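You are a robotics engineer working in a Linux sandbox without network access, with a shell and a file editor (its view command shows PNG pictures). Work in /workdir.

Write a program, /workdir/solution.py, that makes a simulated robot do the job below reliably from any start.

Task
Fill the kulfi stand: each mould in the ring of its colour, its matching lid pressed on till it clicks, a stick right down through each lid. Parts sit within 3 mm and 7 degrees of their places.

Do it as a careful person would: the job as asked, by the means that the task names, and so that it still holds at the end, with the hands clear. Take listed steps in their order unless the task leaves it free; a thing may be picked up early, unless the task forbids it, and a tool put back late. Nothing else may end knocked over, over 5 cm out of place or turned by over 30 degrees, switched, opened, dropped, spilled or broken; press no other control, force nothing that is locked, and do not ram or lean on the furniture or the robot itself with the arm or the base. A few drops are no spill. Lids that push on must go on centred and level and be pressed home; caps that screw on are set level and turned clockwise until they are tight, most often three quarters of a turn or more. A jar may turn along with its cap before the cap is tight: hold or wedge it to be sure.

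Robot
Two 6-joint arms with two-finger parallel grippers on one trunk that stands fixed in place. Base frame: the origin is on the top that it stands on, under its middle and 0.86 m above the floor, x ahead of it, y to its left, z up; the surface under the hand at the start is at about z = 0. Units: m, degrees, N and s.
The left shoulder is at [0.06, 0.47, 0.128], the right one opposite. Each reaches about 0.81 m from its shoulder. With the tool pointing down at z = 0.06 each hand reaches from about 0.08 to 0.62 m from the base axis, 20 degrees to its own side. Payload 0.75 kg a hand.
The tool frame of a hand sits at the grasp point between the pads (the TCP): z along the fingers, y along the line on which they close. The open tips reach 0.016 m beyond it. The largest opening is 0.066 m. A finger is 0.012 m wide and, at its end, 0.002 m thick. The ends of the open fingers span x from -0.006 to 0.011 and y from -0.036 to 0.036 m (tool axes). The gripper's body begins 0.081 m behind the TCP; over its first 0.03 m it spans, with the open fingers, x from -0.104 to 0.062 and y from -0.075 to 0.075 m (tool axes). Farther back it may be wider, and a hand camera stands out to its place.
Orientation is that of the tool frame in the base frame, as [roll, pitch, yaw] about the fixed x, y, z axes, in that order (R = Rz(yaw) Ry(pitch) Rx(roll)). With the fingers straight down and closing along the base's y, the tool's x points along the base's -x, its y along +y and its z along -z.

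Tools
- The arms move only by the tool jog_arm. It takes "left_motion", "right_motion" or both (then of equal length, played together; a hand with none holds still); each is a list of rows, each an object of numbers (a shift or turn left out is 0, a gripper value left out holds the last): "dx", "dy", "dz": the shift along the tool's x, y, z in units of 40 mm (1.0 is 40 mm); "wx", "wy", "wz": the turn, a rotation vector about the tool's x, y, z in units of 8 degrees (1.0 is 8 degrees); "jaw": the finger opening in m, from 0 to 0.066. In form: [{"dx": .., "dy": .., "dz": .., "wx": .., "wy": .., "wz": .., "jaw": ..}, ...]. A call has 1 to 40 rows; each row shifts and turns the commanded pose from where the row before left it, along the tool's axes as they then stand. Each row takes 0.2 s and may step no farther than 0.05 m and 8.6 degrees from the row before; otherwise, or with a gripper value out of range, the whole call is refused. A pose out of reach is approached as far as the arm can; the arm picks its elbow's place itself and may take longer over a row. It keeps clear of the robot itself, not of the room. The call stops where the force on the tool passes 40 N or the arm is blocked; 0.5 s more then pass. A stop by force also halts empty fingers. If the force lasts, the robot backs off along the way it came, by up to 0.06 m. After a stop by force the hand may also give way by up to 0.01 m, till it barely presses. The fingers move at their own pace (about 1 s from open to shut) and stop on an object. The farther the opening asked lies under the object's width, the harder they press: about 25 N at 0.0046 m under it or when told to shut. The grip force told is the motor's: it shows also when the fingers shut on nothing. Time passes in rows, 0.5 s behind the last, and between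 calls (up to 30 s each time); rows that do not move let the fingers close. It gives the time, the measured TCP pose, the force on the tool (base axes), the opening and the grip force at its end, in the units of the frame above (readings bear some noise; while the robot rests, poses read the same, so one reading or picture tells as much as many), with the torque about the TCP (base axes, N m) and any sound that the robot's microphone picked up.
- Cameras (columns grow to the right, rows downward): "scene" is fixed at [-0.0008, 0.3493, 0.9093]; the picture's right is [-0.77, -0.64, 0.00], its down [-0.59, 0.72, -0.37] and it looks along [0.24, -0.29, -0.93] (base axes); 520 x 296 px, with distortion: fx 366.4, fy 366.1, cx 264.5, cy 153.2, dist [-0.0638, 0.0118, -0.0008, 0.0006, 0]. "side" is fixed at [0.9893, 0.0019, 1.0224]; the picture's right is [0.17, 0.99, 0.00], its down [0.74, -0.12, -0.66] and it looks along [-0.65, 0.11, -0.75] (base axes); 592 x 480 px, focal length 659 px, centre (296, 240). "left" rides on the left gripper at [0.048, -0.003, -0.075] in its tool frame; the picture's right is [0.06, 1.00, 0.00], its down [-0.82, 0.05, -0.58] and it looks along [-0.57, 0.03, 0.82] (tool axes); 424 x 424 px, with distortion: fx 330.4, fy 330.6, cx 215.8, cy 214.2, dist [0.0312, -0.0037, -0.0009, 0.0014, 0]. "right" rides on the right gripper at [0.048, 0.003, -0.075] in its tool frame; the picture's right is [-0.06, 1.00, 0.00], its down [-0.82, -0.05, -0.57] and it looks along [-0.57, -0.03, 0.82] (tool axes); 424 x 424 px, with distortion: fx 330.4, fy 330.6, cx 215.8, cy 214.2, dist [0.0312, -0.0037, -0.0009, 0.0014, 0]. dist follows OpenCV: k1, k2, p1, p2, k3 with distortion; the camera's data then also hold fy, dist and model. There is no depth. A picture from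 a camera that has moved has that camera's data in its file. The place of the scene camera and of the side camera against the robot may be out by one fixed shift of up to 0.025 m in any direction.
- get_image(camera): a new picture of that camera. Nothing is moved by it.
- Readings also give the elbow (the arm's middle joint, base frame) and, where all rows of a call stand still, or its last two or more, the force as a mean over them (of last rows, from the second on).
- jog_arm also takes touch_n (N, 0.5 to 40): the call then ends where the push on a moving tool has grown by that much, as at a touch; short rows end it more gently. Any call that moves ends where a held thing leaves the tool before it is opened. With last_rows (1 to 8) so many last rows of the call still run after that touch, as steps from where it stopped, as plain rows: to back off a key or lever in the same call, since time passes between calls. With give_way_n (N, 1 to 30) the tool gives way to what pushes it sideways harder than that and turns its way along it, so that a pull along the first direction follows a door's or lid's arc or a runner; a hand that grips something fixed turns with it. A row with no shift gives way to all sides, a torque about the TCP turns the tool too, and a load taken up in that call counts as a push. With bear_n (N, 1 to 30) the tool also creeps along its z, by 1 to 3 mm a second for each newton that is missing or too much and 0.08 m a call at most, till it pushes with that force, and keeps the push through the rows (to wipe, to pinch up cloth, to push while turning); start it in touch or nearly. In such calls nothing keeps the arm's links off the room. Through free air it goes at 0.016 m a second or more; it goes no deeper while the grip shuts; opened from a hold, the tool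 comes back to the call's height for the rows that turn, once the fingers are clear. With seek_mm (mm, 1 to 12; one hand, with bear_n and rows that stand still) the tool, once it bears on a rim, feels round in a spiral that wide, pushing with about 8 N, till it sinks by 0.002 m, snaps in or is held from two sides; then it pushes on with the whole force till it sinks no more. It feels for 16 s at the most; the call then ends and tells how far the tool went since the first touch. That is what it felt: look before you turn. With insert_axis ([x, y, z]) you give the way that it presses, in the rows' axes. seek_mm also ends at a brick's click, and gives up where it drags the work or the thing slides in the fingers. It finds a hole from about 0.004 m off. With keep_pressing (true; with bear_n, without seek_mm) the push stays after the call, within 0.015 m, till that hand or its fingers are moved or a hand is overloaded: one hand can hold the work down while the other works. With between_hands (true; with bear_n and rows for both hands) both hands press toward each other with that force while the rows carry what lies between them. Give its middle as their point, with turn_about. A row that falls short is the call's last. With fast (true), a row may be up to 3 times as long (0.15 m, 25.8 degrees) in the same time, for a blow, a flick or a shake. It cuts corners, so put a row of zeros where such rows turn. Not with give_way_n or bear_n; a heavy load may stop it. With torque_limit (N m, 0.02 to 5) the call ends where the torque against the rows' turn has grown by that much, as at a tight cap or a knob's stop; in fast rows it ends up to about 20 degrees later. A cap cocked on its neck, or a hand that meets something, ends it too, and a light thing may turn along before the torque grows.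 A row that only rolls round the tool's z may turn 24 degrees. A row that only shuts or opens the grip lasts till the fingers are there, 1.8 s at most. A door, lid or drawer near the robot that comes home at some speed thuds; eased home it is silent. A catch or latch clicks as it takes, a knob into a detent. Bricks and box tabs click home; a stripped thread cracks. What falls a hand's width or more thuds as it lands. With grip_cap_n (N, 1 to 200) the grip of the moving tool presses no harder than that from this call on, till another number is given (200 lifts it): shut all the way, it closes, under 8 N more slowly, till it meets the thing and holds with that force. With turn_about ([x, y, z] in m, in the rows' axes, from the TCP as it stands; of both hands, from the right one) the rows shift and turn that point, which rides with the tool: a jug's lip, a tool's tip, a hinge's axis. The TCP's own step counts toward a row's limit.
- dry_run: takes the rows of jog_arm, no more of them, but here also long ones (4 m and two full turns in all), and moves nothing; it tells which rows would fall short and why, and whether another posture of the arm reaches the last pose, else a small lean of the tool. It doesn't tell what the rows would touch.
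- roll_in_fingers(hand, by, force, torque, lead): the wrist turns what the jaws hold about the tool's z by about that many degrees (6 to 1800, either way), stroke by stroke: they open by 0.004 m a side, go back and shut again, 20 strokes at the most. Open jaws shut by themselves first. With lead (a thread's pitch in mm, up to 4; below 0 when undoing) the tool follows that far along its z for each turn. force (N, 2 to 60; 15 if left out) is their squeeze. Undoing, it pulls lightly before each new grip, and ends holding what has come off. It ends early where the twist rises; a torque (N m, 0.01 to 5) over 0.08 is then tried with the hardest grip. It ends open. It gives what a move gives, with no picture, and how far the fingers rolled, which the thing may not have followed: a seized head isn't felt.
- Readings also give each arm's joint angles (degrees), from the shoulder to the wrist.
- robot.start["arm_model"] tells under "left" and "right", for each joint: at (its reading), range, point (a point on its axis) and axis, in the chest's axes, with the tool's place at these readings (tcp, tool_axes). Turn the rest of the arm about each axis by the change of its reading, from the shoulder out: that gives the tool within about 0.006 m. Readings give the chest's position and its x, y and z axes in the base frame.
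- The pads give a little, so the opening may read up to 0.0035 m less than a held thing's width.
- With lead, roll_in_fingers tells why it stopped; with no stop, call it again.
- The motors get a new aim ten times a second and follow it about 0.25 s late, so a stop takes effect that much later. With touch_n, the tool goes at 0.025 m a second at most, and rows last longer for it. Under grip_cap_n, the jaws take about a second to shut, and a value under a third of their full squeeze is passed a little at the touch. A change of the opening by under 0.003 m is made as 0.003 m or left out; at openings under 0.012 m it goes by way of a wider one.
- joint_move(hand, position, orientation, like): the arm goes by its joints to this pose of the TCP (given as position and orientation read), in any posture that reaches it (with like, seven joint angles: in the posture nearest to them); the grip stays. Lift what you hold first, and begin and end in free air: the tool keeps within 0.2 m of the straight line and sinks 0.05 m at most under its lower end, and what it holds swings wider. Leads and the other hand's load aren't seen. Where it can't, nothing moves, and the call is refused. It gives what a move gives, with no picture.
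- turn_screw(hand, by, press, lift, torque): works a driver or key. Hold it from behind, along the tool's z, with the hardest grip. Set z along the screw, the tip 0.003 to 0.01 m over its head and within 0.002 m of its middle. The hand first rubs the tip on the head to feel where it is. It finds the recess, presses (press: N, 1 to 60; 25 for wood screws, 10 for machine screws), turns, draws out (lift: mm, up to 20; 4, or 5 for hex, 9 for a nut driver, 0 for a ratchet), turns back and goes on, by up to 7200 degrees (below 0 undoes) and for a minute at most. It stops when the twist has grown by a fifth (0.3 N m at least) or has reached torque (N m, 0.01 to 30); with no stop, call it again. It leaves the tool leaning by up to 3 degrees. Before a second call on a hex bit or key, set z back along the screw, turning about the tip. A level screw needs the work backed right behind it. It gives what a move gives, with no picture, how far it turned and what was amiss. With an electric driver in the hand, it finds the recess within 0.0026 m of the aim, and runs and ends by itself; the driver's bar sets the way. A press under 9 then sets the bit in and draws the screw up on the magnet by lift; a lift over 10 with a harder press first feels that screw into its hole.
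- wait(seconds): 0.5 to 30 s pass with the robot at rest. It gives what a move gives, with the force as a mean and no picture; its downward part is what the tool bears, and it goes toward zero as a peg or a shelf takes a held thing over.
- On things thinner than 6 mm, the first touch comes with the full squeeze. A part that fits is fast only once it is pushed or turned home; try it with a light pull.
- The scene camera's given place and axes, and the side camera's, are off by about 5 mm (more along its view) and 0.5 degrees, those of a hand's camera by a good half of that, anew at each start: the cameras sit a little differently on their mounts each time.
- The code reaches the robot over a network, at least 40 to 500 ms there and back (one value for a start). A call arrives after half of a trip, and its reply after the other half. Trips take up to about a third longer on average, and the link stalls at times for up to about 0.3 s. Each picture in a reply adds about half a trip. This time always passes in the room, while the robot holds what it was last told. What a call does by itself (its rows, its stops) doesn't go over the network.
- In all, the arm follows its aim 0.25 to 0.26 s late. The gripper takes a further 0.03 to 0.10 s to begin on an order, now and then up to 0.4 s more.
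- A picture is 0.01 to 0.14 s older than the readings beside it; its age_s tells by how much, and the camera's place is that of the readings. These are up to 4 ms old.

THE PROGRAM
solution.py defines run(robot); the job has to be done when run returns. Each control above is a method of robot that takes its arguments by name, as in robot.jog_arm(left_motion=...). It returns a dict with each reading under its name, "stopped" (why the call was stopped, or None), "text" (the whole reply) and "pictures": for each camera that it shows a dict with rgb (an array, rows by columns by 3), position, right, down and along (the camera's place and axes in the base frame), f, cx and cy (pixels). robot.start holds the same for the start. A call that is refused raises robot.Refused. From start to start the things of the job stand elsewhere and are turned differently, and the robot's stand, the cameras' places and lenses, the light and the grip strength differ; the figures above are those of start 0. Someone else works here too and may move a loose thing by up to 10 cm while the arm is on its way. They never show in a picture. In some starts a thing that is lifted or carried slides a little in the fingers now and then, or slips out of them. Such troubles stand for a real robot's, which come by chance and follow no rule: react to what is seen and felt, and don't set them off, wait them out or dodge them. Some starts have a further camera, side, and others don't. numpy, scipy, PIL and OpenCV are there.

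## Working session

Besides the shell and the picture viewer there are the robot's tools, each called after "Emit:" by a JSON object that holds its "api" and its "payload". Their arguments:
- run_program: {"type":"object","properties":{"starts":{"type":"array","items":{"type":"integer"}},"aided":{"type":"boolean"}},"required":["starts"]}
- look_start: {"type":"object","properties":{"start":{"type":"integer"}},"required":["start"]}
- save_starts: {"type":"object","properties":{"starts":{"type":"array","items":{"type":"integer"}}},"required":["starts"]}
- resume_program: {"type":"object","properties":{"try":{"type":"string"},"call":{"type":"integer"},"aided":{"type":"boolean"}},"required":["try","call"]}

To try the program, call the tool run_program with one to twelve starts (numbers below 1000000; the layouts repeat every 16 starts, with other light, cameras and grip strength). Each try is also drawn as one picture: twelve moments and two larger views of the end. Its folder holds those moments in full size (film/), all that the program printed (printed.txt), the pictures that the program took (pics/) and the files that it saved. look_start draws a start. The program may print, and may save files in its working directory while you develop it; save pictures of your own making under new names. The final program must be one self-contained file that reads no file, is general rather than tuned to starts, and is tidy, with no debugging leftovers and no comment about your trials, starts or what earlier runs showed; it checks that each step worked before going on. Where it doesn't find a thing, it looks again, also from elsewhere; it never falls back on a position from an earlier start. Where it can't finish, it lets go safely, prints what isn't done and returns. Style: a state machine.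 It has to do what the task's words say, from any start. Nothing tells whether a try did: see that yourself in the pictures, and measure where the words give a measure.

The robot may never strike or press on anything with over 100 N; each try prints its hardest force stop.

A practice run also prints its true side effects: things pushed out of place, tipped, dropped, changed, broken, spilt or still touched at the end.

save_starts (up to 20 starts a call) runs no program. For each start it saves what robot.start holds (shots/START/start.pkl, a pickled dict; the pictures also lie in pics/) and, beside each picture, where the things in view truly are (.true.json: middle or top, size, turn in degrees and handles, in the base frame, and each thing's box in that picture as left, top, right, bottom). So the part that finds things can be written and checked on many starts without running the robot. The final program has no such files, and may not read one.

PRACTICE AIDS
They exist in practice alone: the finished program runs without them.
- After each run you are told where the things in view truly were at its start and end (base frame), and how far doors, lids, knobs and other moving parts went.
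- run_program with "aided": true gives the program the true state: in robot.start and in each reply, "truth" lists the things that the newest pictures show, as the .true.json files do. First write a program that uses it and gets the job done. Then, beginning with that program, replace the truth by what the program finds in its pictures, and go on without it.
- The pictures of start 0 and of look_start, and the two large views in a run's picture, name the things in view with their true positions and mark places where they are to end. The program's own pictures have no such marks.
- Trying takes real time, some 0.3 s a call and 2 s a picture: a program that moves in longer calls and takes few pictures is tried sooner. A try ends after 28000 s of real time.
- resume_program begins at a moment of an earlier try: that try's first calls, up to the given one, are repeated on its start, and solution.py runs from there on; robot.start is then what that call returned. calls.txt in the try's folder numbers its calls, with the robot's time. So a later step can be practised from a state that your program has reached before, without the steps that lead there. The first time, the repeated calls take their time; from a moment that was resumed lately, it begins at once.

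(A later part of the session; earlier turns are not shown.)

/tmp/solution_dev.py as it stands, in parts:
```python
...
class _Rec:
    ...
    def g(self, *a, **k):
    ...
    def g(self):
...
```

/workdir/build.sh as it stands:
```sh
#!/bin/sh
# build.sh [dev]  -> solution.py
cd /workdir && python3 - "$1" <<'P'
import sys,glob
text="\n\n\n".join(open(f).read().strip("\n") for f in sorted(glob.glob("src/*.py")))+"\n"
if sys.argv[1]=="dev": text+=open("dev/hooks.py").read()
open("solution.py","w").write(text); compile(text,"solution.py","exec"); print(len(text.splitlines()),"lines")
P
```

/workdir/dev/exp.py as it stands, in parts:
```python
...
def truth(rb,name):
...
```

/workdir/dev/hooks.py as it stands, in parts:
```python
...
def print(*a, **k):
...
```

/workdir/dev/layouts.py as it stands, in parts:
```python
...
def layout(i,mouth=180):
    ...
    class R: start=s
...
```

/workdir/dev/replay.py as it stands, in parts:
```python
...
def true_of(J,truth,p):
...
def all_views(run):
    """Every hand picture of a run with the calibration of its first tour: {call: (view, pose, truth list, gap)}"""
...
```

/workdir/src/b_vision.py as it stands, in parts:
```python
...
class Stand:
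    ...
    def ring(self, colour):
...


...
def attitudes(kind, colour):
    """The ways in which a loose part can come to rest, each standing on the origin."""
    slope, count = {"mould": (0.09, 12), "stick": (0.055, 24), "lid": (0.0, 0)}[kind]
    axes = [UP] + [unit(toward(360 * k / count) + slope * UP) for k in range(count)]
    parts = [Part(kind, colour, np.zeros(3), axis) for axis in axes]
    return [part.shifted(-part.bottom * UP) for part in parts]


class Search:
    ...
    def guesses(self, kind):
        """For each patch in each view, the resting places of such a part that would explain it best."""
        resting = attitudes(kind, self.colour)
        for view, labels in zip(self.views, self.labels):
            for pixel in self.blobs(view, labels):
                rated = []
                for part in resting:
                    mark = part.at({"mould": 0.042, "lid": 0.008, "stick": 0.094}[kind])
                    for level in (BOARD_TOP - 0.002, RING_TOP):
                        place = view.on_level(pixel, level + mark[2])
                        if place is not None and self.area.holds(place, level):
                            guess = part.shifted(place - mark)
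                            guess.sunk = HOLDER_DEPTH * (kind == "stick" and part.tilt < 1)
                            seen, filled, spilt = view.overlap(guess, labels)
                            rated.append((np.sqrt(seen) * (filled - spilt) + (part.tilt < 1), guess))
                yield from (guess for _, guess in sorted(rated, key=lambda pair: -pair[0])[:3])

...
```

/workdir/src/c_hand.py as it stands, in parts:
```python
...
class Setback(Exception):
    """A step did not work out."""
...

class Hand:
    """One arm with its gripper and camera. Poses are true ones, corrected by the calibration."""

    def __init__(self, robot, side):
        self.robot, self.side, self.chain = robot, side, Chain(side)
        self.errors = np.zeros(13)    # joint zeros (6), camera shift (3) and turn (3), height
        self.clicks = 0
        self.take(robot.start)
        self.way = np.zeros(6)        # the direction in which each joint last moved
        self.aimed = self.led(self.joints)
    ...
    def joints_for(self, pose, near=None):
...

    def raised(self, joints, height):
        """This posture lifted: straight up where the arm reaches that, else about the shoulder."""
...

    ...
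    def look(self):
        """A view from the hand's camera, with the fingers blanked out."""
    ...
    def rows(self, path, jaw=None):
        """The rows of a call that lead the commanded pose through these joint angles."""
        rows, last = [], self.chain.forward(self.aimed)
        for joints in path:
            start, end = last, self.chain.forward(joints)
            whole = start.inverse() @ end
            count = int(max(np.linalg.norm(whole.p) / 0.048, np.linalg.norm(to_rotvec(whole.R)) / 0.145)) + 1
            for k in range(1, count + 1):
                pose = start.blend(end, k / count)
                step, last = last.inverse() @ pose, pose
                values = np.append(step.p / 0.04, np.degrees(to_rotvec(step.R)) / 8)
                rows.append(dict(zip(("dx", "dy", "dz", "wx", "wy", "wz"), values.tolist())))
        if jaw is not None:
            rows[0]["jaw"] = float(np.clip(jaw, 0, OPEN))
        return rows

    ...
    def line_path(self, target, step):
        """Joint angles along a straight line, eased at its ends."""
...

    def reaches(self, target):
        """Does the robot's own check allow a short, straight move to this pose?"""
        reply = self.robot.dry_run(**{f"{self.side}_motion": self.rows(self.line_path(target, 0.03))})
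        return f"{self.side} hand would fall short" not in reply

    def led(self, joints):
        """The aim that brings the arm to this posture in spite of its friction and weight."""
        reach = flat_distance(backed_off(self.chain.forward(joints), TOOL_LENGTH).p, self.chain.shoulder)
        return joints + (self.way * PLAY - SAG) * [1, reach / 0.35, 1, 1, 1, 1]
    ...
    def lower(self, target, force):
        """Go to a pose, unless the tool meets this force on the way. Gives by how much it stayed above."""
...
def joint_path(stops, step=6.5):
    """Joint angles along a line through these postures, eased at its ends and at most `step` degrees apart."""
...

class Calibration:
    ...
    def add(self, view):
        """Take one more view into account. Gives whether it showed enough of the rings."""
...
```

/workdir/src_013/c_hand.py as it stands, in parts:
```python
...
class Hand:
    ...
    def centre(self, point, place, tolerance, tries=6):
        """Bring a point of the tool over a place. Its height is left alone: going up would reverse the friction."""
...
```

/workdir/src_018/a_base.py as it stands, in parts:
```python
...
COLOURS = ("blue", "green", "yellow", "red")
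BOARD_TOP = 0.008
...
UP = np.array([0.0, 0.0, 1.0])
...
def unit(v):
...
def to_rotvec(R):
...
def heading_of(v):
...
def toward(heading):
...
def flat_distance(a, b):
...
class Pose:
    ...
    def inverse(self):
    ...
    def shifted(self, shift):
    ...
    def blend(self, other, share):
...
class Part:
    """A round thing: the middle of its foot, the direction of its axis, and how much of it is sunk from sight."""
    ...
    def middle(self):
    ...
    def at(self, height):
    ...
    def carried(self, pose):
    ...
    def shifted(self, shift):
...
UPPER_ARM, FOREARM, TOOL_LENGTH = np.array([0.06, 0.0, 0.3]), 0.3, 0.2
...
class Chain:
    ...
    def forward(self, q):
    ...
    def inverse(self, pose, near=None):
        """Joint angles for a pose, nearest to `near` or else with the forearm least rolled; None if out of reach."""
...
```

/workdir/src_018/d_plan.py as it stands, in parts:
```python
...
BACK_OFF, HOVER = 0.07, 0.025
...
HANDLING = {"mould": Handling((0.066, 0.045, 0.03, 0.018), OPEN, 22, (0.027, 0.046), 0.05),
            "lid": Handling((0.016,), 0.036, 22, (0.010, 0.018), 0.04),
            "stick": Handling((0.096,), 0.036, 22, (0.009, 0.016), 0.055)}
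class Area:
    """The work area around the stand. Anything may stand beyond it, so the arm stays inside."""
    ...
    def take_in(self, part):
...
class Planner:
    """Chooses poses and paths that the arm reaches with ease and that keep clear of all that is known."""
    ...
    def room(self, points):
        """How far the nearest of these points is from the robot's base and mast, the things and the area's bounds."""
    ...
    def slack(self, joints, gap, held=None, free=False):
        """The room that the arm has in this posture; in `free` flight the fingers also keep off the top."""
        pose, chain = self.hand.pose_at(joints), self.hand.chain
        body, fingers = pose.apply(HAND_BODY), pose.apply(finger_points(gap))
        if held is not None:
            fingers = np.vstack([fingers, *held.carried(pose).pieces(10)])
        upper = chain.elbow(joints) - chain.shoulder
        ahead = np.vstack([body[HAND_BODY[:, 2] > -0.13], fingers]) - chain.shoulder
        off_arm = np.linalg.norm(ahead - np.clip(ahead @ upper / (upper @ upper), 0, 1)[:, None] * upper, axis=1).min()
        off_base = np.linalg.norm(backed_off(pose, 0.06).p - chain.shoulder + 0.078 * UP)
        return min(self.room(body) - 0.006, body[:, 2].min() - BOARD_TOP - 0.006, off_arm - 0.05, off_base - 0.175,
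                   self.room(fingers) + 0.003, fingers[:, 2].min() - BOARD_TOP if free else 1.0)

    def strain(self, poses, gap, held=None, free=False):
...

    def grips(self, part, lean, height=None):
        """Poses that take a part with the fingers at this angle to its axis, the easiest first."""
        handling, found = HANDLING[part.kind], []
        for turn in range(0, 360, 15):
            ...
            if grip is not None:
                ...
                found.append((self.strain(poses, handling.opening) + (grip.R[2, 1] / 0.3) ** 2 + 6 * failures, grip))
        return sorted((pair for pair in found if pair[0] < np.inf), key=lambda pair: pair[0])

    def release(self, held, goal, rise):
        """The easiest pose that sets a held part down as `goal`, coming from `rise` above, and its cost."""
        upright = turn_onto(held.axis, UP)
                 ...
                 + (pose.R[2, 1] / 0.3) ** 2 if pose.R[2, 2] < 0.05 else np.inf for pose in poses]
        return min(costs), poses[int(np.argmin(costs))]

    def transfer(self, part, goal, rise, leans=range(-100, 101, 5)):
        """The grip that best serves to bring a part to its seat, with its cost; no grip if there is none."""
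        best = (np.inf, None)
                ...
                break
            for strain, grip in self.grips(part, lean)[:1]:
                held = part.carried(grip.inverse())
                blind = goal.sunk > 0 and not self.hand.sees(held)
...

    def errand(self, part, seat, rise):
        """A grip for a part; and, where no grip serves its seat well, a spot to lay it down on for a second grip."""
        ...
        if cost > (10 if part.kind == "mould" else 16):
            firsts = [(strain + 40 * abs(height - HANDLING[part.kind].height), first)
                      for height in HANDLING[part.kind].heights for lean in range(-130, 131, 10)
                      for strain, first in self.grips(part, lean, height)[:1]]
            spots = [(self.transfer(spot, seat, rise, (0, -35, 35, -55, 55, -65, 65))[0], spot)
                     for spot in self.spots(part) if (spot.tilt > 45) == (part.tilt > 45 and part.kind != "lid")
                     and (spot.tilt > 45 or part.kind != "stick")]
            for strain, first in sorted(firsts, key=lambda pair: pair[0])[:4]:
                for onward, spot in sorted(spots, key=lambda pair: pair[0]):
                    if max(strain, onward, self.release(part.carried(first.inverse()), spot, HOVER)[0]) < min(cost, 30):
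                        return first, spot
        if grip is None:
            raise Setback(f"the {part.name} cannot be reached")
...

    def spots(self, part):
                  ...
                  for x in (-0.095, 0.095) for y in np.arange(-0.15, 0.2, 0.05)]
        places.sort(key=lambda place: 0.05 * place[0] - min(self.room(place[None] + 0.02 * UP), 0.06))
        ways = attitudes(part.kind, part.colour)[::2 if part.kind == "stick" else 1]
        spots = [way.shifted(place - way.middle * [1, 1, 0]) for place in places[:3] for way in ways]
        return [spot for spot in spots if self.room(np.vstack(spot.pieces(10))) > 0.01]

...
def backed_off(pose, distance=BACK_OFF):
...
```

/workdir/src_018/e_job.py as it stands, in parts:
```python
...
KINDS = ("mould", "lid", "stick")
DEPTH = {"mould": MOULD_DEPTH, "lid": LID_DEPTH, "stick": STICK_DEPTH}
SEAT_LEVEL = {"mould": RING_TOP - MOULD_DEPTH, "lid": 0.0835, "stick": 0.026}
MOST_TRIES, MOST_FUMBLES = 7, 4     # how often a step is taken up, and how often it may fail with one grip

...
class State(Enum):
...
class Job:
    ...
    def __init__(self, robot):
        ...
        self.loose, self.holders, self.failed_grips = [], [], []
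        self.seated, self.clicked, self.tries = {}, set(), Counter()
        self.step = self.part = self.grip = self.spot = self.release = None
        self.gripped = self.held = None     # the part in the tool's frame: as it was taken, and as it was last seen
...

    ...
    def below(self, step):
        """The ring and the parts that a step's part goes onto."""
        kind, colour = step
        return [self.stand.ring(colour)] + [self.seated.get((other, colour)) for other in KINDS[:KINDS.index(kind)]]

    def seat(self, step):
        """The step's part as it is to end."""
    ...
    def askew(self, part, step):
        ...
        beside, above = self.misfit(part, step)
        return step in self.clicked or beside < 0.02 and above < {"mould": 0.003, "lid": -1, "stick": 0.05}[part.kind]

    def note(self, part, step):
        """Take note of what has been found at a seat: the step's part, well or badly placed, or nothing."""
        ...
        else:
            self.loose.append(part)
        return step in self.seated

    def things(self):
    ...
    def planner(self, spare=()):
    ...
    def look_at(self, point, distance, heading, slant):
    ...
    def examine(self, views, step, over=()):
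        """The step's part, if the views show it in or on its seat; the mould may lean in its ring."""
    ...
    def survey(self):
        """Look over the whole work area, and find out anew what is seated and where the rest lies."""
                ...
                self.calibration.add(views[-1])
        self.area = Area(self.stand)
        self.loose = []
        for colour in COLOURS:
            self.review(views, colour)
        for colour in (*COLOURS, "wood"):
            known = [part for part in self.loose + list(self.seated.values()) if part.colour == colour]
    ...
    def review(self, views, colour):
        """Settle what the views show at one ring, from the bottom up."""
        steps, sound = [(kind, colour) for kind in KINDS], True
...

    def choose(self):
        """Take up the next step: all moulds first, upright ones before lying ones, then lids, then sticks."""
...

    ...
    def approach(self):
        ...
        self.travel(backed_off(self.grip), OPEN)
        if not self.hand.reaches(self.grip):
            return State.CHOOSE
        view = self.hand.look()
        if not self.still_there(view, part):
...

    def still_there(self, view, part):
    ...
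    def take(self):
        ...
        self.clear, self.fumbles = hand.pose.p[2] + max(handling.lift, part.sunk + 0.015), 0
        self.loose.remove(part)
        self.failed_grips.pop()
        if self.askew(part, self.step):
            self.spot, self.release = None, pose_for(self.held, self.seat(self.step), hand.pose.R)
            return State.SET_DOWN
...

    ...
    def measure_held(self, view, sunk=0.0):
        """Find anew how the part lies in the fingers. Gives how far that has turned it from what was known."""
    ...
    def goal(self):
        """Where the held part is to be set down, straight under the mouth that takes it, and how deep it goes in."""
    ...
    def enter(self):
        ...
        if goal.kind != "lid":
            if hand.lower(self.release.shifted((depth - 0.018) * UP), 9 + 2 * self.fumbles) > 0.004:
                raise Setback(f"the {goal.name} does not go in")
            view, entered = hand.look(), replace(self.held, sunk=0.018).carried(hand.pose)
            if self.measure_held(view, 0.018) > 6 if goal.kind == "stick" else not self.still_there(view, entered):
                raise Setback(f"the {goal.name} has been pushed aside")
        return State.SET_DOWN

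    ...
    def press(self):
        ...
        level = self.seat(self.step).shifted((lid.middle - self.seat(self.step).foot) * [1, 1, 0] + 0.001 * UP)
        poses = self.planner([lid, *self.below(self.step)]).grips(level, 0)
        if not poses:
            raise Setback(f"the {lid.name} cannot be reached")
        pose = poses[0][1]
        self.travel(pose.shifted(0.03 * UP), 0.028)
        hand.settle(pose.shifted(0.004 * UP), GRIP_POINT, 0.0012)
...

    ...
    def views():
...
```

```bash
cd /workdir; tail -45 runs/019_start26/solution.py; cat dev/t_plan.py; grep -E "dry_run" runs/018_start26/log.txt | head -2
```

```text
        return best[1]


def backed_off(pose, distance=BACK_OFF):
    return pose.shifted(-distance * pose.R[:, 2])


def pose_for(held, goal, R):
    """The tool pose, turned as nearly like R as may be, that puts a held part where `goal` is."""
    R = turn_onto(R @ held.axis, goal.axis) @ R
    return Pose(goal.foot - R @ held.foot, R)


def grip_pose(part, R, height):
    """The pose with this rotation that takes a part at this height, the fingertips just clear of what is under them."""
    if R[2, 2] > -0.5:
        return None
    height -= 0.006 * (part.kind == "mould") * np.linalg.norm(np.cross(R[:, 2], part.axis))
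    pose = Pose(part.at(height) - R @ GRIP_POINT, R)
    tips = pose.apply(np.vstack([piece[:4] for piece in finger_pieces(HANDLING[part.kind].opening)]))
    if part.kind == "lid":
        over_disc = ((tips - part.at(LID_DISC)) @ part.axis).min()
        return pose.shifted((0.001 - over_disc) * part.axis) if R[:, 2] @ part.axis < -0.41 else None
    lift = max(part.bottom + 0.002 - tips[:, 2].min(), 0.0) if part.tilt > 45 else 0.0
    return pose.shifted(lift * UP) if lift < 0.008 else None

import pickle
def run(robot):
    H=Hand(robot,'left'); out=[]; rng=np.random.default_rng(0); sh=H.chain.shoulder*[1,1,0]
    H.glide(joint_path([H.joints,H.joints_for(Pose(np.array([0.3,0.4,0.2]),aim(0)))]))
    n=0
    while n<420:
        az=rng.uniform(-95,25); z=rng.uniform(0.015,0.16); R=aim(rng.uniform(-180,180),rng.uniform(-60,60))
        ps=[Pose(sh+r*toward(az)+z*UP,R) for r in np.arange(0.22,0.085,-0.004)]
        qs=[H.joints_for(p) for p in ps]
        if not all(Chain.allows(q) and abs(q[4])>0.3 and abs(q[3])<1.3 for q in qs[:26]) or max(np.abs(np.diff(qs[:26],axis=0)).max(1))>0.2: continue
        last=H.chain.forward(H.aimed); rows=[]
        lead=[H.chain.forward(H.joints+(qs[0]-H.joints)*k/5) for k in range(1,6)]
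        for p in lead+ps[1:]:
            s=last.inverse()@p; last=p
            rows.append(dict(zip(("dx","dy","dz","wx","wy","wz"),np.append(s.p/0.04,np.degrees(to_rotvec(s.R))/8).tolist())))
        try: r=robot.dry_run(left_motion=rows)
        except robot.Refused as e: r={'refused':str(e)}
        out.append((az,z,R,[p.p for p in lead+ps[1:]],{k:v for k,v in r.items() if k not in('text','pictures')})); n+=1
    pickle.dump(out,open('dry.pkl','wb'))
from layouts import *
import time
def desc(H,P):
    if P is None: return 'None'
    z=P.R[:,2]; hd=heading_of(np.cross(P.R[:,1],UP)); ln=np.degrees(np.arctan2(z@toward(hd),-z[2]))
    return f"hd{hd:5.0f} ln{ln:4.0f} roll{np.degrees(np.arcsin(P.R[2,1])):4.0f} x{P.apply(HAND_BODY)[:,0].max()*1000:.0f} q{np.degrees(H.joints_for(P)).round().astype(int).tolist()}"
RISE={k:DEPTH[k]+HOVER for k in DEPTH}
for i in map(int,sys.argv[1:]):
    s,H,S,parts=layout(i); A=Area(S); holders=[replace(p,kind='holder',sunk=0.) for p in parts if p.kind=='stick']; seated=[]
    print('layout',i)
    order=sorted([p for p in parts if p.kind=='mould'],key=lambda p:p.tilt>45)+[p for p in parts if p.kind=='lid']+[p for p in parts if p.kind=='stick'][::-1]
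    k=0
    for p in order:
        col=p.colour
        if p.kind=='stick': col=COLOURS[::-1][k]; k+=1
        z={'mould':.0175,'lid':.0835,'stick':.026}[p.kind]; goal=Part(p.kind,p.colour,S.ring(col).foot*[1,1,0]+z*UP,UP,0.0 if p.kind=='lid' else DEPTH[p.kind])
        parts.remove(p); A.take_in(p); t=time.time()
        Pl=Planner(H,A,parts+[q for q in seated if flat_distance(q.foot,goal.foot)>.01]+holders)
        cost,G=Pl.transfer(p,goal,RISE[p.kind]); R=None
        if G is not None: R=Pl.release(p.carried(G.inverse()),goal,RISE[p.kind])[1]
        if p.kind=="mould" and cost>10:
            try:
                G2,spot=Pl.errand(p,goal,RISE[p.kind]); print('     relay',desc(H,G2),None if spot is None else ((spot.middle*1000).round(),round(heading_of(spot.axis)),desc(H,Pl.transfer(spot,goal,RISE[p.kind])[1])))
            except Setback as e: print('     !!',e)
        if cost>4.0 or len(sys.argv)<3: print(f"  {p.name:12s} {(p.middle*1000).round()} t{p.tilt:3.0f} c{cost:5.1f} {desc(H,G)} -> {desc(H,R)} {time.time()-t:.1f}s")
        seated.append(goal)
 22   67    # dry_run {'every row is in reach': ''}
 45  106    # dry_run {'left hand would fall short': "row 4 (row 4: the arm would meet the robot's body; short by 0.005 m and 0.0 degrees; no clear posture reaches the last pose from here; it does with the tool turned by [-14.0, -2.0, 5.0] degrees about the base axes)"}
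```

```bash
cd /workdir; python3 - <<'P'
def sub(f, a, b):
    s=open(f).read(); assert s.count(a)==1, (f, s.count(a), a); open(f,'w').write(s.replace(a,b))
V,H,D,E='src/b_vision.py','src/c_hand.py','src/d_plan.py','src/e_job.py'
# --- hand: rows / reaches
sub(H,'''class Hand:
''','''def row(start, end):
    """The row of a call that leads from one pose to another."""
    step = start.inverse() @ end
    values = np.append(step.p / 0.04, np.degrees(to_rotvec(step.R)) / 8)
    return dict(zip(("dx", "dy", "dz", "wx", "wy", "wz"), values.tolist()))


class Hand:
''')
sub(H,'''        rows, last = [], self.chain.forward(self.aimed)
        for joints in path:
            start, end = last, self.chain.forward(joints)
            whole = start.inverse() @ end
            count = int(max(np.linalg.norm(whole.p) / 0.048, np.linalg.norm(to_rotvec(whole.R)) / 0.145)) + 1
            for k in range(1, count + 1):
                pose = start.blend(end, k / count)
                step, last = last.inverse() @ pose, pose
                values = np.append(step.p / 0.04, np.degrees(to_rotvec(step.R)) / 8)
                rows.append(dict(zip(("dx", "dy", "dz", "wx", "wy", "wz"), values.tolist())))
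        if jaw''','''        poses = [self.chain.forward(self.aimed)]
        for joints in path:
            start, end = poses[-1], self.chain.forward(joints)
            whole = start.inverse() @ end
            count = int(max(np.linalg.norm(whole.p) / 0.048, np.linalg.norm(to_rotvec(whole.R)) / 0.145)) + 1
            poses += [start.blend(end, (k + 1) / count) for k in range(count)]
        rows = list(map(row, poses, poses[1:]))
        if jaw''')
sub(H,'''    def reaches(self, target):
        """Does the robot's own check allow a short, straight move to this pose?"""
        reply = self.robot.dry_run(**{f"{self.side}_motion": self.rows(self.line_path(target, 0.03))})
        return f"{self.side} hand would fall short" not in reply
''','''    def reaches(self, target):
        """Does the robot's own check allow this pose?"""
        joints = self.joints_for(target)
        poses = [self.chain.forward(q) for q in [self.aimed, *joint_path([self.joints, self.raised(joints, 0.08), joints], 45)]]
        reply = self.robot.dry_run(**{f"{self.side}_motion": list(map(row, poses, poses[1:]))})
        short_rows = reply.get(f"{self.side} hand would fall short", "").split(" (")[0]
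        return not short_rows.endswith(f" {len(poses) - 1}")
''')
# --- planner
sub(D,'''        off_base = np.linalg.norm(backed_off(pose, 0.06).p - chain.shoulder + 0.078 * UP)
        return min(self.room(body) - 0.006, body[:, 2].min() - BOARD_TOP - 0.006, off_arm - 0.05, off_base - 0.175,
                   self.room(fingers) + 0.003, fingers[:, 2].min() - BOARD_TOP if free else 1.0)
''','''        wrist_out = flat_distance(backed_off(pose, TOOL_LENGTH).p, chain.shoulder)
        return min(self.room(body) - 0.006, body[:, 2].min() - BOARD_TOP - 0.006, self.room(fingers) + 0.003,
                   fingers[:, 2].min() - BOARD_TOP if free else 1.0,
                   off_arm - 0.05, self.off_base(pose) - 0.165, wrist_out - 0.05)

    def off_base(self, pose):
        return np.linalg.norm(backed_off(pose, 0.06).p - self.hand.chain.shoulder + 0.078 * UP)

    def easiest(self, options):
        """The cheapest of these (cost, pose) pairs. Near the arm's base, the robot is asked whether it gets there."""
        for cost, pose in sorted(options, key=lambda pair: pair[0]):
            if cost < np.inf and (self.off_base(pose) > 0.205 or self.hand.reaches(pose)):
                return cost, pose
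        return np.inf, None
''')
sub(D,'''    def grips(self, part, lean, height=None):
        """Poses that take a part with the fingers at this angle to its axis, the easiest first."""''','''    def grip(self, part, lean, height=None):
        """The easiest pose that takes a part with the fingers at this angle to its axis, with its cost."""''')
sub(D,'''        return sorted((pair for pair in found if pair[0] < np.inf), key=lambda pair: pair[0])
''','''        return self.easiest(found)
''')
sub(D,'''coming from `rise` above, and its cost."""''','''coming from `rise` above, with its cost."""''')
sub(D,'''        return min(costs), poses[int(np.argmin(costs))]
''','''        return self.easiest(zip(costs, poses))
''')
sub(D,'''            for strain, grip in self.grips(part, lean)[:1]:
                held''','''            strain, grip = self.grip(part, lean)
            if grip is not None:
                held''')
sub(D,'''            firsts = [(strain + 40 * abs(height - HANDLING[part.kind].height), first)
                      for height in HANDLING[part.kind].heights for lean in range(-130, 131, 10)
                      for strain, first in self.grips(part, lean, height)[:1]]
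            spots = [(self.transfer(spot, seat, rise, (0, -35, 35, -55, 55, -65, 65))[0], spot)
                     for spot in self.spots(part) if (spot.tilt > 45) == (part.tilt > 45 and part.kind != "lid")
                     and (spot.tilt > 45 or part.kind != "stick")]
            for strain, first in sorted(firsts, key=lambda pair: pair[0])[:4]:
                for onward, spot in sorted(spots, key=lambda pair: pair[0]):
                    if max(strain, onward, self.release(part.carried(first.inverse()), spot, HOVER)[0]) < min(cost, 30):
                        return first, spot
''','''            handling, bar = HANDLING[part.kind], min(cost, 30)
            lying = part.kind == "stick" or part.kind == "mould" and part.tilt > 45
            firsts = [(strain + 40 * abs(height - handling.height) + ((abs(lean) - 90 * lying) / 40) ** 2, first)
                      for height in handling.heights for lean in range(-150, 151, 10)
                      for strain, first in [self.grip(part, lean, height)]]
            spots = [(self.transfer(spot, seat, rise, (0, -35, 35, -55, 55, -65, 65))[0], spot)
                     for spot in self.spots(part) if (spot.tilt > 45) == lying]
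            for strain, first in sorted(firsts, key=lambda pair: pair[0])[:8]:
                for onward, spot in sorted(spots, key=lambda pair: pair[0]):
                    if max(strain, onward) < bar and self.release(part.carried(first.inverse()), spot, HOVER)[0] < bar:
                        return first, spot
''')
sub(D,'''        ways = attitudes(part.kind, part.colour)[::2 if part.kind == "stick" else 1]
''','''        ways = [way for way in attitudes(part.kind, part.colour) if way.tilt < 135][::2 if part.kind == "stick" else 1]
''')
# --- vision: upside-down moulds
sub(V,'''    axes = [UP] + [unit(toward(360 * k / count) + slope * UP) for k in range(count)]
''','''    axes = [UP] + [unit(toward(360 * k / count) + slope * UP) for k in range(count)] + [-UP] * (kind == "mould")
''')
sub(V,'''(filled - spilt) + (part.tilt < 1), guess))
                yield from (guess for _, guess in sorted(rated, key=lambda pair: -pair[0])[:3])''','''(filled - spilt) + (abs(part.axis[2]) > 0.9), guess))
                yield from (guess for _, guess in sorted(rated, key=lambda pair: -pair[0])[:4])''')
# --- job
sub(E,"MOST_TRIES, MOST_FUMBLES = 7, 4 ","MOST_TRIES, MOST_FUMBLES = 9, 4 ")
sub(E,'''        self.seated, self.clicked, self.tries = {}, set(), Counter()
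''','''        self.seated, self.begun, self.clicked, self.tries = {}, set(), set(), Counter()
''')
sub(E,'''{"mould": 0.003, "lid": -1, "stick": 0.05}''','''{"mould": 0.003, "lid": 0.006, "stick": 0.05}''')
sub(E,'''            self.loose.append(part)
        return step in self.seated
''','''            self.loose.append(part)
''')
sub(E,'''        self.area = Area(self.stand)
        self.loose = []
        for colour in COLOURS:
            self.review(views, colour)
''','''        close = {colour: [self.look_at(self.stand.ring(colour).at(0.035), 0.2, swing, 38)]
                 for colour in COLOURS if ("mould", colour) in self.begun}
        self.area = Area(self.stand)
        self.loose = []
        for colour in close:
            self.review(views + close[colour], colour)
''')
s=open(E).read(); a=s.index('        """Settle what the views show at one ring'); b=s.index('    def choose(self)')
s=s[:a]+'''        """Settle what the views show at one ring. The topmost part there vouches for those under it."""
        steps = [(kind, colour) for kind in KINDS if (kind, colour) in self.begun]
        while steps:
            step = steps.pop()
            part = self.examine(views, step)
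            self.note(part, step)
            if part is not None:
                self.seated.update({lower: self.seat(lower) for lower in steps if lower not in self.seated})
                return

'''+s[b:]; open(E,'w').write(s)
sub(E,'''        return [self.stand.ring(colour)] + [self.seated.get((other, colour)) for other in KINDS[:KINDS.index(kind)]]
''','''        steps = [(other, colour) for other in KINDS[:KINDS.index(kind)]]
        return [self.stand.ring(colour)] + [self.seated.get(lower) or self.seat(lower) for lower in steps]
''')
sub(E,'''        if not self.hand.reaches(self.grip):
            return State.CHOOSE
''','')
sub(E,'''        self.loose.remove(part)
        self.failed_grips.pop()
''','''        self.loose.remove(part)
        self.begun.add(self.step)
        self.failed_grips.pop()
''')
sub(E,'''            if hand.lower(self.release.shifted((depth - 0.018) * UP), 9 + 2 * self.fumbles) > 0.004:
                raise Setback(f"the {goal.name} does not go in")
            view, entered = hand.look(), replace(self.held, sunk=0.018).carried(hand.pose)
            if self.measure_held(view, 0.018) > 6 if goal.kind == "stick" else not self.still_there(view, entered):
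                raise Setback(f"the {goal.name} has been pushed aside")
''','''            free = hand.force[2]
            if hand.lower(self.release.shifted((depth - 0.018) * UP), 8) > 0.003 or hand.force[2] > free + 6:
                raise Setback(f"the {goal.name} does not go in")
        if goal.kind == "stick" and self.measure_held(hand.look(), 0.018) > 6:
            raise Setback("the stick has been pushed aside")
''')
sub(E,'''        poses = self.planner([lid, *self.below(self.step)]).grips(level, 0)
        if not poses:
            raise Setback(f"the {lid.name} cannot be reached")
        pose = poses[0][1]
''','''        _, pose = self.planner([lid, *self.below(self.step)]).grip(level, 0)
        if pose is None:
            raise Setback(f"the {lid.name} cannot be reached")
''')
P
./build.sh; cat dev/layouts.py; cat dev/t_exam.py; cat dev/t_survey.py | head -40
```

```text
1568 lines
from exp import *
import json
def things(i):
    T={}
    for c in('scene','side','left','right'):
        for t in json.load(open(f'/workdir/shots/{i}/pics/000_{c}.true.json'))['things']: T[(t['name'],tuple(t['centre']))]=t
    return list(T.values())
def layout(i,mouth=180):
    s=pickle.load(open(f'/workdir/shots/{i}/start.pkl','rb')); parts=[]; T=things(i)
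    y0=round([t for t in T if t['name']=='kulfi stick'][0]['centre'][1]+.224,2)
    for t in T:
        w=t['name'].split(); c=np.array(t['centre'])
        if t['name'].endswith('kulfi mould'):
            ax=UP if t['tilt']<45 else unit(toward(mouth if np.isscalar(mouth) else mouth.get((i,w[0]),180))+0.1*UP); parts.append(Part('mould',w[0],c-ax*.0375,ax))
        elif t['name'].endswith('mould lid'):
            ax=rot_y(np.radians(t['tilt']))@UP; parts.append(Part('lid',w[0],c-ax*.0115,ax))
    parts+=[Part('stick','wood',np.array([x,y0-.224,.008]),UP,HOLDER_DEPTH) for x in(.236,.296,.356,.416)]
    S=Stand(np.array([.32,y0,RING_TOP]),90,dict(zip(COLOURS,[-1.5,-.5,.5,1.5])))
    class R: start=s
    return s,Hand(R,'left'),S,parts
"""examine() on the CHECK and SURVEY views of logged runs, against the truth."""
from replay import *
import re, os
def cases(run):
    J,V,log=all_views(run); lines=open(f'/workdir/runs/{run}/log.txt').read().splitlines(); out=[]
    for l in lines:
        m=re.match(r" *(\d+) +\d+ (CHECK|SURVEY) (?:\('(\w+)', '(\w+)'\))?",l)
        if m:
            ns=[n for n in V if n>int(m[1])][:1 if m[2]=='CHECK' else 9]
            if ns: out.append((m[2],(m[3],m[4]),[V[n] for n in ns]))
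    return J,out
def truth_at(J,views,step,y0):
    kind,c=step; name={'mould':f'{c} kulfi mould','lid':f'{c} mould lid','stick':'kulfi stick'}[kind]
    ideal=np.array([.32,y0+J.stand.slots[c]*.068,{'mould':.055,'lid':.095,'stick':.08}[kind]])
    ts=[t for v in views for t in v.truth.values() if t['name']==name and np.linalg.norm(t['centre']-ideal)<.03]
    return (np.array(ts[-1]['centre'])-ideal,ts[-1]['tilt']) if ts else None
if __name__=='__main__':
  stats={}
  for run in sys.argv[1:]:
    J,cs=cases(run); y0=round(J.stand.centre[1]*20)/20
    J.seated={(k,c):J.seat((k,c)) for k in KINDS for c in COLOURS}
    for what,step,views in [c for c in cs if not os.environ.get("ONLY") or c[0]==os.environ["ONLY"]]:
        for c in (COLOURS if what=='SURVEY' else [step[1]]):
            ts=[truth_at(J,views,(k,c),y0) for k in KINDS]
            top=max([i for i in range(3) if ts[i]],default=-1)
            for i in range(max(top-(what=='SURVEY'),0),min(top+2,3)):
                st=(KINDS[i],c); p=J.examine(views,st); t=ts[i]
                key=(what,KINDS[i],'covered' if i<top else 'there' if t else 'absent',p is not None and (J.in_place(p,st) or 'amiss'))
                stats[key]=stats.get(key,0)+1
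                if what=="CHECK" and i==2 and p: print("   ",np.round(np.multiply(J.misfit(p,st),1000),1),round(p.tilt,1),end="")
                if (p is None)!=(t is None) or (p is not None and not J.in_place(p,st)): print(run,views[0].n,key,c,t,None if p is None else (np.round(np.multiply(J.misfit(p,st),1000),1),round(p.tilt)))
  for k in sorted(stats,key=str): print(k,stats[k])
import sys; sys.path.insert(0,'/workdir/dev')
import exp
from replay import *
for run in sys.argv[1:]:
    J,views,truth,log=tour(run); t=time.time()
    it=iter(views); J.look_at=lambda *a: next(it); J.calibration.add=lambda v: True
    J.survey(); print(run,'cal %.2f'%J.calibration.error,'found',len(J.loose),'cpu %.1f'%(time.time()-t))
    for p in J.loose:
        S=Search(views,p.colour,[q for q in J.loose if q is not p and q.colour==p.colour]+([J.stand.ring(p.colour)] if p.colour in COLOURS else []),J.area)
        f=fit_part(views,p,1e-5,1e-3,(2,),S.known)
        print('  %-13s'%p.name,true_of(J,truth,p),'score %.2f q %.2f'%(S.score(p),f.quality))
```

```bash
cd /workdir; python3 - <<'P'
def sub(f, a, b):
    s=open(f).read(); assert s.count(a)==1, (f, s.count(a), a); open(f,'w').write(s.replace(a,b))
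D='src/d_plan.py'
sub(D,'''        places.sort(key=lambda place: 0.05 * place[0] - min(self.room(place[None] + 0.02 * UP), 0.06))
''','''        places = sorted((place for place in places if flat_distance(place, self.hand.chain.shoulder) > 0.21),
                        key=lambda place: 0.05 * place[0] - min(self.room(place[None] + 0.02 * UP), 0.06))
''')
P
./build.sh; cat dev/exp.py; sed -n 30,80p dev/replay.py; grep -n SURVEY runs/018_start25/log.txt | head; grep -E "loose" runs/018_start25/log.txt | sed -n 24,36p | cut -c1-130
```

```text
1569 lines
import sys, pickle, time
for f in ('a_base','b_vision','c_hand','d_plan','e_job'): exec(compile(open(f'/workdir/src/{f}.py').read(),f,'exec'),globals())
np.set_printoptions(linewidth=220,suppress=True,precision=2)
class Rec:
    def __init__(s,robot): s.r=robot; s.start=robot.start; s.Refused=robot.Refused; s.log=[('start',{},robot.start)]; s.f=open('log.txt','w')
    def __getattr__(s,n):
        def call(**k):
            r=getattr(s.r,n)(**k); s.log.append((n,k,r))
            ex={a:b for a,b in r.items() if not a.startswith(('left_','right_','chest','clock','text','truth','pictures','left joints','right joints','taken')) and b is not None}
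            if ex: s.say('   #',len(s.log)-1,n,ex)
            return r
        return call
    def say(s,*a): print(*a,file=s.f); s.f.flush()
    def save(s): pickle.dump(s.log,open('log.pkl','wb'))
def setup(robot):
    rb=Rec(robot); H=Hand(rb,'left'); O=Hand(rb,'right')
    if O.pose.p[1]>-0.3:
        O.line(O.pose.shifted([0,0,0.06])); O.line(Pose(np.array([0.33,-0.35,0.28]),aim(0)))
    st=[t for t in robot.start['truth'] if t['name']=='kulfi stick'][0]['centre'][1]+0.2243
    S=Stand(np.array([0.325,st+0.01,RING_TOP]),90,dict(zip(COLOURS,[-1.5,-.5,.5,1.5]))); C=Calibration(H,S)
    for hd,ln,d in((0,0,0.27),(-90,-15,0.22),(-160,0,0.24),(-50,18,0.22),(80,-15,0.22),(30,10,0.2)):
        R=aim(hd,ln); cam=Pose(np.zeros(3),R)@H.mount; look=R@unit([-0.4,0,0.92]); p=S.centre-d*look-cam.p
        H.glide(joint_path(H.joints,H.joints_for(Pose(p,R)))); t=time.time(); ok=C.add(H.look())
        rb.say('cal',ok,p*1000,'err %.2f'%C.error,np.degrees(H.errors[:6]),H.errors[6:9]*1000,'z %.1f'%(H.errors[12]*1e3),S.centre*1000,'%.2f'%S.heading,'%.1fs'%(time.time()-t))
    return rb,H,S,C
def truth(rb,name):
    for n,k,r in rb.log[::-1]:
        for t in r.get('truth',[]):
            if t['name']==name: return t
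def st(rb,H,tag,T=None):
    r=H.reply; rb.say(f'{len(rb.log)-1:3d} {tag:14s}',H.pose.p*1000,'' if T is None else (H.pose.p-T.p)*1000,'F',H.force,'gap',r['left_finger_gap'],r['left_gripper_force'],'lead',(H.pose_at(H.aimed).p-H.pose.p)*1000)
def pr(f): return f'{f.part.name} foot {f.part.foot*1000} axis {f.part.axis*57.3} seen {f.seen:.2f} q {f.quality:.2f}'
def annotate(view,parts,name,scale=2):
    im=cv2.resize(view.rgb[...,::-1].astype(np.uint8),None,fx=scale,fy=scale,interpolation=cv2.INTER_CUBIC)
    for c in cv2.findContours(cv2.resize(view.hidden.astype(np.uint8),None,fx=scale,fy=scale),cv2.RETR_LIST,cv2.CHAIN_APPROX_NONE)[0]: cv2.drawContours(im,[c],0,(90,90,90),1)
    for p in parts:
        for q in view.project(view.outline(p)[0])[::2]: cv2.circle(im,tuple(np.round(((q+0.5)*scale-0.5)*8).astype(int).tolist()),8,(255,255,255),-1,cv2.LINE_AA,3)
    cv2.imwrite(name+'.png',im)
    t=min(ts,key=lambda t:np.linalg.norm(t['centre']-p.middle))
    return f"err {(p.middle-J.off-t['centre'])*1000} tilt {p.tilt:.0f}/{t['tilt']}"
def all_views(run):
    """Every hand picture of a run with the calibration of its first tour: {call: (view, pose, truth list, gap)}"""
    J,views,truth,log=tour(run); H=J.hand; R=J.robot; out={}
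    for i,(n,k,r) in enumerate(log):
        if i and 'left_position' in r: H.take(r)
        if n=='get_image' and k['camera']=='left':
            R.get_image=lambda camera,r=r: r
            v=H.look(); v.n=i; v.pose=H.pose; v.truth={t['name']+(' %.3f %.3f'%tuple(t['centre'][:2]) if 'stick' in t['name'] else ''):t for t in r.get('truth',[])}; v.gap=H.gap; out[i]=v
    return J,out,log
def crop(v,parts,c,half=45,s=4,marks=()):
    q=v.project(c); x0,y0=np.int32(q)-half
    M=np.array([[s,0,-s*x0+ (s-1)/2],[0,s,-s*y0+(s-1)/2]],float)
    im=cv2.warpAffine(v.rgb[...,::-1].astype(np.uint8),M,(2*half*s,)*2,flags=cv2.INTER_CUBIC)
    dot=lambda u,col: cv2.circle(im,tuple(np.round((M@np.append(u,1))*8).astype(int).tolist()),8,col,-1,cv2.LINE_AA,3)
    for p,col in parts:
        for u in v.project(v.outline(p)[0])[::2]: dot(u,col)
    for pts,col in marks:
        for u in v.project(pts): dot(u,col)
    cv2.putText(im,str(getattr(v,'n','')),(4,16),0,0.5,(0,255,255),1)
    return im
def sheet(tiles,cols,name='/tmp/m.png'):
    tiles=list(tiles)
    while len(tiles)%cols: tiles.append(tiles[0]*0)
    cv2.imwrite(name,np.vstack([np.hstack(tiles[i:i+cols]) for i in range(0,len(tiles),cols)]))
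2:  1    4 SURVEY None 0
47: 28   80 SURVEY ('mould', 'yellow') 1
157:103  239 SURVEY ('mould', 'green') 1
244:167  403 SURVEY ('mould', 'red') 1
263:186  456 SURVEY ('mould', 'red') 1
282:204  522 SURVEY ('mould', 'red') 1
562:399  957 SURVEY ('stick', 'blue') 1
 46  124   loose stick mid [235.5  30.7  61.3] ax [-0.1  0.1 57.3] | err [ 0.   0.6 -0.7] tilt 0/1
122  291   loose blue mould mid [176.1 281.5  45.8] ax [-0.1  0.1 57.3] | err [-0.1  0.2 -0.2] tilt 0/0
122  291   loose blue lid mid [476.5 325.   19.6] ax [14.3  0.6 55.5] | err [ 0.8 -0.2  1.6] tilt 14/17
122  291   loose green lid mid [259.2 468.9  20.1] ax [ 0.9 -3.6 57.2] | err [ 0.4 -0.6  0.1] tilt 4/0
122  291   loose yellow lid mid [430.3 179.   21.6] ax [ 0.6 -0.5 57.3] | err [ 0.8 -0.6  1.6] tilt 1/0
122  291   loose red lid mid [361.  455.5  20.3] ax [-0.7  0.5 57.3] | err [-0.  -0.3  0.3] tilt 1/0
122  291   loose red mould mid [132.5 212.3  18.5] ax [-57.1   1.7   4.6] | err [ 0.4  0.6 -0.5] tilt 85/85
122  291   loose stick mid [295.   29.1  60.6] ax [-0.2 -0.1 57.3] | err [-0.4 -1.8 -1.4] tilt 0/1
122  291   loose stick mid [355.6  29.   60.5] ax [-0.2 -0.1 57.3] | err [ 0.2 -2.6 -1.5] tilt 0/1
122  291   loose stick mid [235.1  29.2  61. ] ax [-0.5  0.1 57.3] | err [-0.3 -0.9 -1. ] tilt 1/1
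122  291   loose stick mid [416.4  28.9  60.8] ax [-0.2 -0.2 57.3] | err [ 0.9 -2.5 -1.2] tilt 0/1
186  456   loose blue lid mid [476.2 325.2  20.2] ax [14.2  1.6 55.5] | err [ 0.6 -0.   2.2] tilt 14/17
186  456   loose green lid mid [259.1 469.1  19.5] ax [ 0.4  0.5 57.3] | err [ 0.3 -0.3 -0.5] tilt 1/0
```

```bash
cd /workdir; cat > dev/t_resurvey.py <<'P'
"""t_resurvey.py RUN CALL : the survey that begins at this call, with what truly is seated taken as begun."""
from replay import *
run,n0=sys.argv[1],int(sys.argv[2])
J,V,log=all_views(run); views=[V[n] for n in V if n>n0][:9]; truth={}
for v in views: truth.update(v.truth)
y0=round(J.stand.centre[1]*20)/20
for c in COLOURS:
    for k,name,z in (('mould',f'{c} kulfi mould',.055),('lid',f'{c} mould lid',.095),('stick','kulfi stick',.08)):
        if any(t['name']==name and np.linalg.norm(np.array(t['centre'])-[.32,y0+J.stand.slots[c]*.068,z])<.02 for t in truth.values()): J.begun.add((k,c))
it=iter(views+views[:1]*4); J.look_at=lambda *a: next(it); J.tries['x']=1; J.clicked={s for s in J.begun if s[0]=='lid'}; t=time.time()
J.survey(); print(run,'begun',len(J.begun),'seated',len(J.seated),'loose',len(J.loose),'cpu %.1f'%(time.time()-t))
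for p in J.loose:
    if len(sys.argv)>3 or p.kind=='mould': print('  %-13s'%p.name,(p.middle*1000).round(),true_of(J,truth,p))
Hand.reaches=lambda s,p: True
for p in J.loose:
    if p.tilt>135:
        J.step=(p.kind,p.colour); t=time.time(); Pl=J.planner([p,*J.below(J.step)]); g,spot=Pl.errand(p,J.seat(J.step),DEPTH[p.kind]+HOVER)
        print('grip',(g.p*1000).round(),g.R[:,2],'spot',spot and ((spot.middle*1000).round(),spot.axis),'%.0fs'%(time.time()-t))
P
cd dev; (python3 t_resurvey.py 018_start25 103; python3 t_resurvey.py 018_start26 326) > /tmp/o1 2>&1 & (python3 t_resurvey.py 018_start21 $(grep SURVEY ../runs/018_start21/log.txt | tail -1 | awk '{print $1}'); python3 t_resurvey.py 018_start29 1;  python3 t_resurvey.py 018_start19 1) > /tmp/o2 2>&1; wait; cat /tmp/o1 /tmp/o2
```

```text
018_start25 begun 1 seated 1 loose 11 cpu 21.2
  blue mould    [176. 282.  46.] err [-0.46 -1.61 -0.16] tilt 0/0
  green mould   [419. 237.  46.] err [0.41 1.15 0.17] tilt 179/180
  red mould     [132. 212.  18.] err [ 0.92 -1.78 -0.54] tilt 85/85
Traceback (most recent call last):
  File "/workdir/dev/t_resurvey.py", line 17, in <module>
    J.step=(p.kind,p.colour); t=time.time(); Pl=J.planner([p,*J.below(J.step)]); g,spot=Pl.errand(p,J.seat(J.step),DEPTH[p.kind]+HOVER)
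                                                                                        ~~~~~~~~~^^^^^^^^^^^^^^^^^^^^^^^^^^^^^^^^^^^^^^
  File "d_plan", line 183, in errand
exp.Setback: the green mould cannot be reached
018_start26 begun 9 seated 9 loose 3 cpu 11.2
  yellow mould  [222. 304.  47.] err [0.48 0.62 1.  ] tilt 0/0
018_start21 begun 12 seated 12 loose 0 cpu 9.4
018_start29 begun 0 seated 0 loose 12 cpu 26.8
  blue mould    [137. 269.  19.] err [1.26 2.48 1.  ] tilt 85/85
  green mould   [241.  22.  45.] err [-2.52  0.88 -1.05] tilt 1/0
  yellow mould  [184. 382.  47.] err [2.43 1.65 0.66] tilt 1/0
  red mould     [218. 151.  46.] err [-0.71  1.21  0.12] tilt 0/0
018_start19 begun 0 seated 0 loose 12 cpu 29.0
  blue mould    [121. 216.  20.] err [-0.36  3.92  1.24] tilt 83/85
  green mould   [155.   1.  47.] err [-5.37  3.17  0.98] tilt 1/0
  yellow mould  [111. 290.  20.] err [1.53 5.48 0.72] tilt 84/85
  red mould     [191. 124.  47.] err [-2.08  2.41  0.95] tilt 1/0
```

```bash
cd /workdir/dev; cat > /tmp/t.py <<'P'
import sys; sys.path.insert(0,'/workdir/dev')
from layouts import *
Hand.reaches=lambda s,p: True
s,H,S,parts=layout(9); A=Area(S); print(S.centre)
holders=[replace(p,kind='holder',sunk=0.) for p in parts if p.kind=='stick']
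p=Part('mould','green',np.array([.419,.237,.083]),-UP); A.take_in(p)
others=[q for q in parts if q.name!='green mould']
for q in others: A.take_in(q)
Pl=Planner(H,A,others+holders); goal=Part('mould','green',S.ring('green').foot*[1,1,0]+.0175*UP,UP,DEPTH['mould'])
print([(q.name,(q.middle[:2]*1000).round().tolist()) for q in others if q.kind!='stick'])
spots=[(Pl.transfer(sp,goal,.06,(0,-35,35,-55,55,-65,65))[0],sp) for sp in Pl.spots(p) if sp.tilt>45]
print('spots',[(round(c,1),(sp.middle[:2]*1000).round().tolist(),round(heading_of(sp.axis))) for c,sp in spots])
for h in (.066,.045,.03,.018):
    for lean in (-150,-140,-130,-120,120,130,140,150):
        c,g=Pl.grip(p,lean,h)
        if g is not None: print(h,lean,round(c,1),g.R[:,2],np.array([Pl.release(p.carried(g.inverse()),sp,HOVER)[0] for c2,sp in spots if c2<30]).round())
P
python3 /tmp/t.py 2>&1 | cut -c1-900
```

```text
[0.32 0.25 0.06]
[('red mould', [135.0, 209.0]), ('yellow mould', [195.0, 359.0]), ('blue mould', [180.0, 278.0]), ('red lid', [367.0, 450.0]), ('yellow lid', [432.0, 173.0]), ('green lid', [265.0, 465.0]), ('blue lid', [480.0, 318.0])]
spots [(np.float64(12.9), [225.0, 150.0], 0), (np.float64(15.2), [225.0, 150.0], 30), (np.float64(15.3), [225.0, 150.0], 60), (inf, [225.0, 150.0], 90), (inf, [225.0, 150.0], 120), (np.float64(4.3), [225.0, 150.0], 150), (np.float64(3.8), [225.0, 150.0], 180), (np.float64(3.4), [225.0, 150.0], -150), (np.float64(14.9), [225.0, 150.0], -120), (inf, [225.0, 150.0], -90), (inf, [225.0, 150.0], -60), (inf, [225.0, 150.0], -30), (np.float64(12.9), [225.0, 200.0], 0), (np.float64(15.2), [225.0, 200.0], 30), (np.float64(15.3), [225.0, 200.0], 60), (inf, [225.0, 200.0], 90), (inf, [225.0, 200.0], 120), (np.float64(4.1), [225.0, 200.0], 180), (np.float64(5.1), [225.0, 200.0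], -120), (np.float64(3.7), [225.0, 200.0], -90), (np.float64(6.3), [225.0, 200.0], -60), (np.float64(14.2), [225.0, 200.0], -30), (inf, [415.0, 250.0], 0), (inf, [415.0, 250.0], 30), (np.float64(9.4), [415.0, 250.0], 60), (np.
0.066 -150 0.7 [-0.    0.5  -0.87] [inf inf inf inf inf inf inf inf inf inf inf inf inf inf inf inf inf inf inf inf inf inf inf inf]
0.066 -140 2.7 [-0.    0.64 -0.77] [inf inf inf inf inf inf inf inf inf inf inf inf inf inf inf inf inf inf inf inf inf inf inf inf]
0.066 140 12.1 [-0.17  0.62 -0.77] [ 3. inf inf inf inf inf inf inf  3.  2. inf inf inf inf inf inf inf inf inf inf inf inf inf inf]
0.066 150 0.7 [-0.    0.5  -0.87] [inf inf inf inf inf inf inf inf inf inf inf inf inf inf inf inf inf inf inf inf inf inf inf inf]
0.045 -150 0.5 [-0.    0.5  -0.87] [inf inf inf inf inf inf inf inf inf inf inf inf inf inf inf inf inf inf inf inf inf inf inf inf]
0.045 -140 0.6 [-0.    0.64 -0.77] [inf inf inf inf inf inf inf inf inf inf inf inf inf inf inf inf inf inf inf inf inf inf inf inf]
0.045 -130 2.0 [-0.    0.77 -0.64] [inf inf inf inf inf inf inf inf inf inf inf inf inf inf inf inf inf inf inf inf inf inf inf inf]
0.045 140 0.8 [ 0.   -0.64 -0.77] [ 4.  2. inf inf inf inf inf inf  3.  3. inf inf inf inf inf inf inf inf inf inf inf inf 10. inf]
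0.045 150 0.2 [-0.    0.5  -0.87] [inf inf inf inf inf inf inf inf inf inf inf inf inf inf inf inf inf inf inf inf inf inf inf inf]
0.03 -150 0.3 [ 0.25 -0.43 -0.87] [inf inf inf inf inf inf inf inf inf inf inf inf inf inf inf inf inf inf inf inf inf inf inf inf]
0.03 -140 0.5 [ 0.17  0.62 -0.77] [inf inf inf inf inf inf inf inf inf inf inf inf inf inf inf inf inf inf inf inf inf inf inf inf]
0.03 -130 0.7 [-0.    0.77 -0.64] [inf inf inf inf inf inf inf inf inf inf inf inf inf inf inf inf inf inf inf inf inf inf inf inf]
0.03 130 1.4 [ 0.   -0.77 -0.64] [ 2.  1. inf inf inf inf inf inf  2.  2. inf inf inf inf inf inf  9. 12. inf inf inf 12. 11. inf]
0.03 140 0.7 [ 0.   -0.64 -0.77] [ 4.  3. inf inf inf inf inf inf  4.  3. inf inf inf inf inf inf inf inf inf inf inf inf inf inf]
0.03 150 0.2 [-0.    0.5  -0.87] [inf inf inf inf inf inf inf inf inf inf inf inf inf inf inf inf inf inf inf inf inf inf inf inf]
0.018 -150 0.3 [ 0.25 -0.43 -0.87] [inf inf inf inf inf inf inf inf inf inf inf inf inf inf inf inf inf inf inf inf inf inf inf inf]
0.018 -140 0.5 [ 0.17  0.62 -0.77] [inf inf inf inf inf inf inf inf inf inf inf inf inf inf inf inf inf inf inf inf inf inf inf inf]
0.018 -130 0.6 [-0.    0.77 -0.64] [inf inf inf inf inf inf inf inf inf inf inf inf inf inf inf inf inf inf inf inf inf inf inf inf]
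0.018 130 1.0 [ 0.   -0.77 -0.64] [ 2.  1. inf inf inf inf inf inf  4.  2. inf inf inf inf inf inf 10. 16. inf inf inf 16. inf inf]
0.018 140 0.7 [ 0.   -0.64 -0.77] [ 4. inf inf inf inf inf inf inf  4.  4. inf inf inf inf inf inf inf inf inf inf inf inf inf inf]
0.018 150 0.2 [ 0.13  0.48 -0.87] [inf inf inf inf inf inf inf inf inf inf inf inf inf inf inf inf inf inf inf inf inf inf inf inf]
```

```bash
cd /workdir; sed -i 's|((abs(lean) - 90 \* lying) / 40) \*\* 2, first)|((abs(lean) - 90 * lying) / 30) ** 2, first)|; s|for strain, first in sorted(firsts, key=lambda pair: pair\[0\])\[:8\]:|for strain, first in sorted(firsts, key=lambda pair: pair[0])[:24]:|' src/d_plan.py; ./build.sh dev; cd dev; python3 t_resurvey.py 018_start25 103 | tail -1
```

```text
1662 lines
grip [418. 232.  71.] [ 0.05  0.64 -0.77] spot (array([223., 154.,  28.]), array([1.  , 0.  , 0.09])) 11s
```

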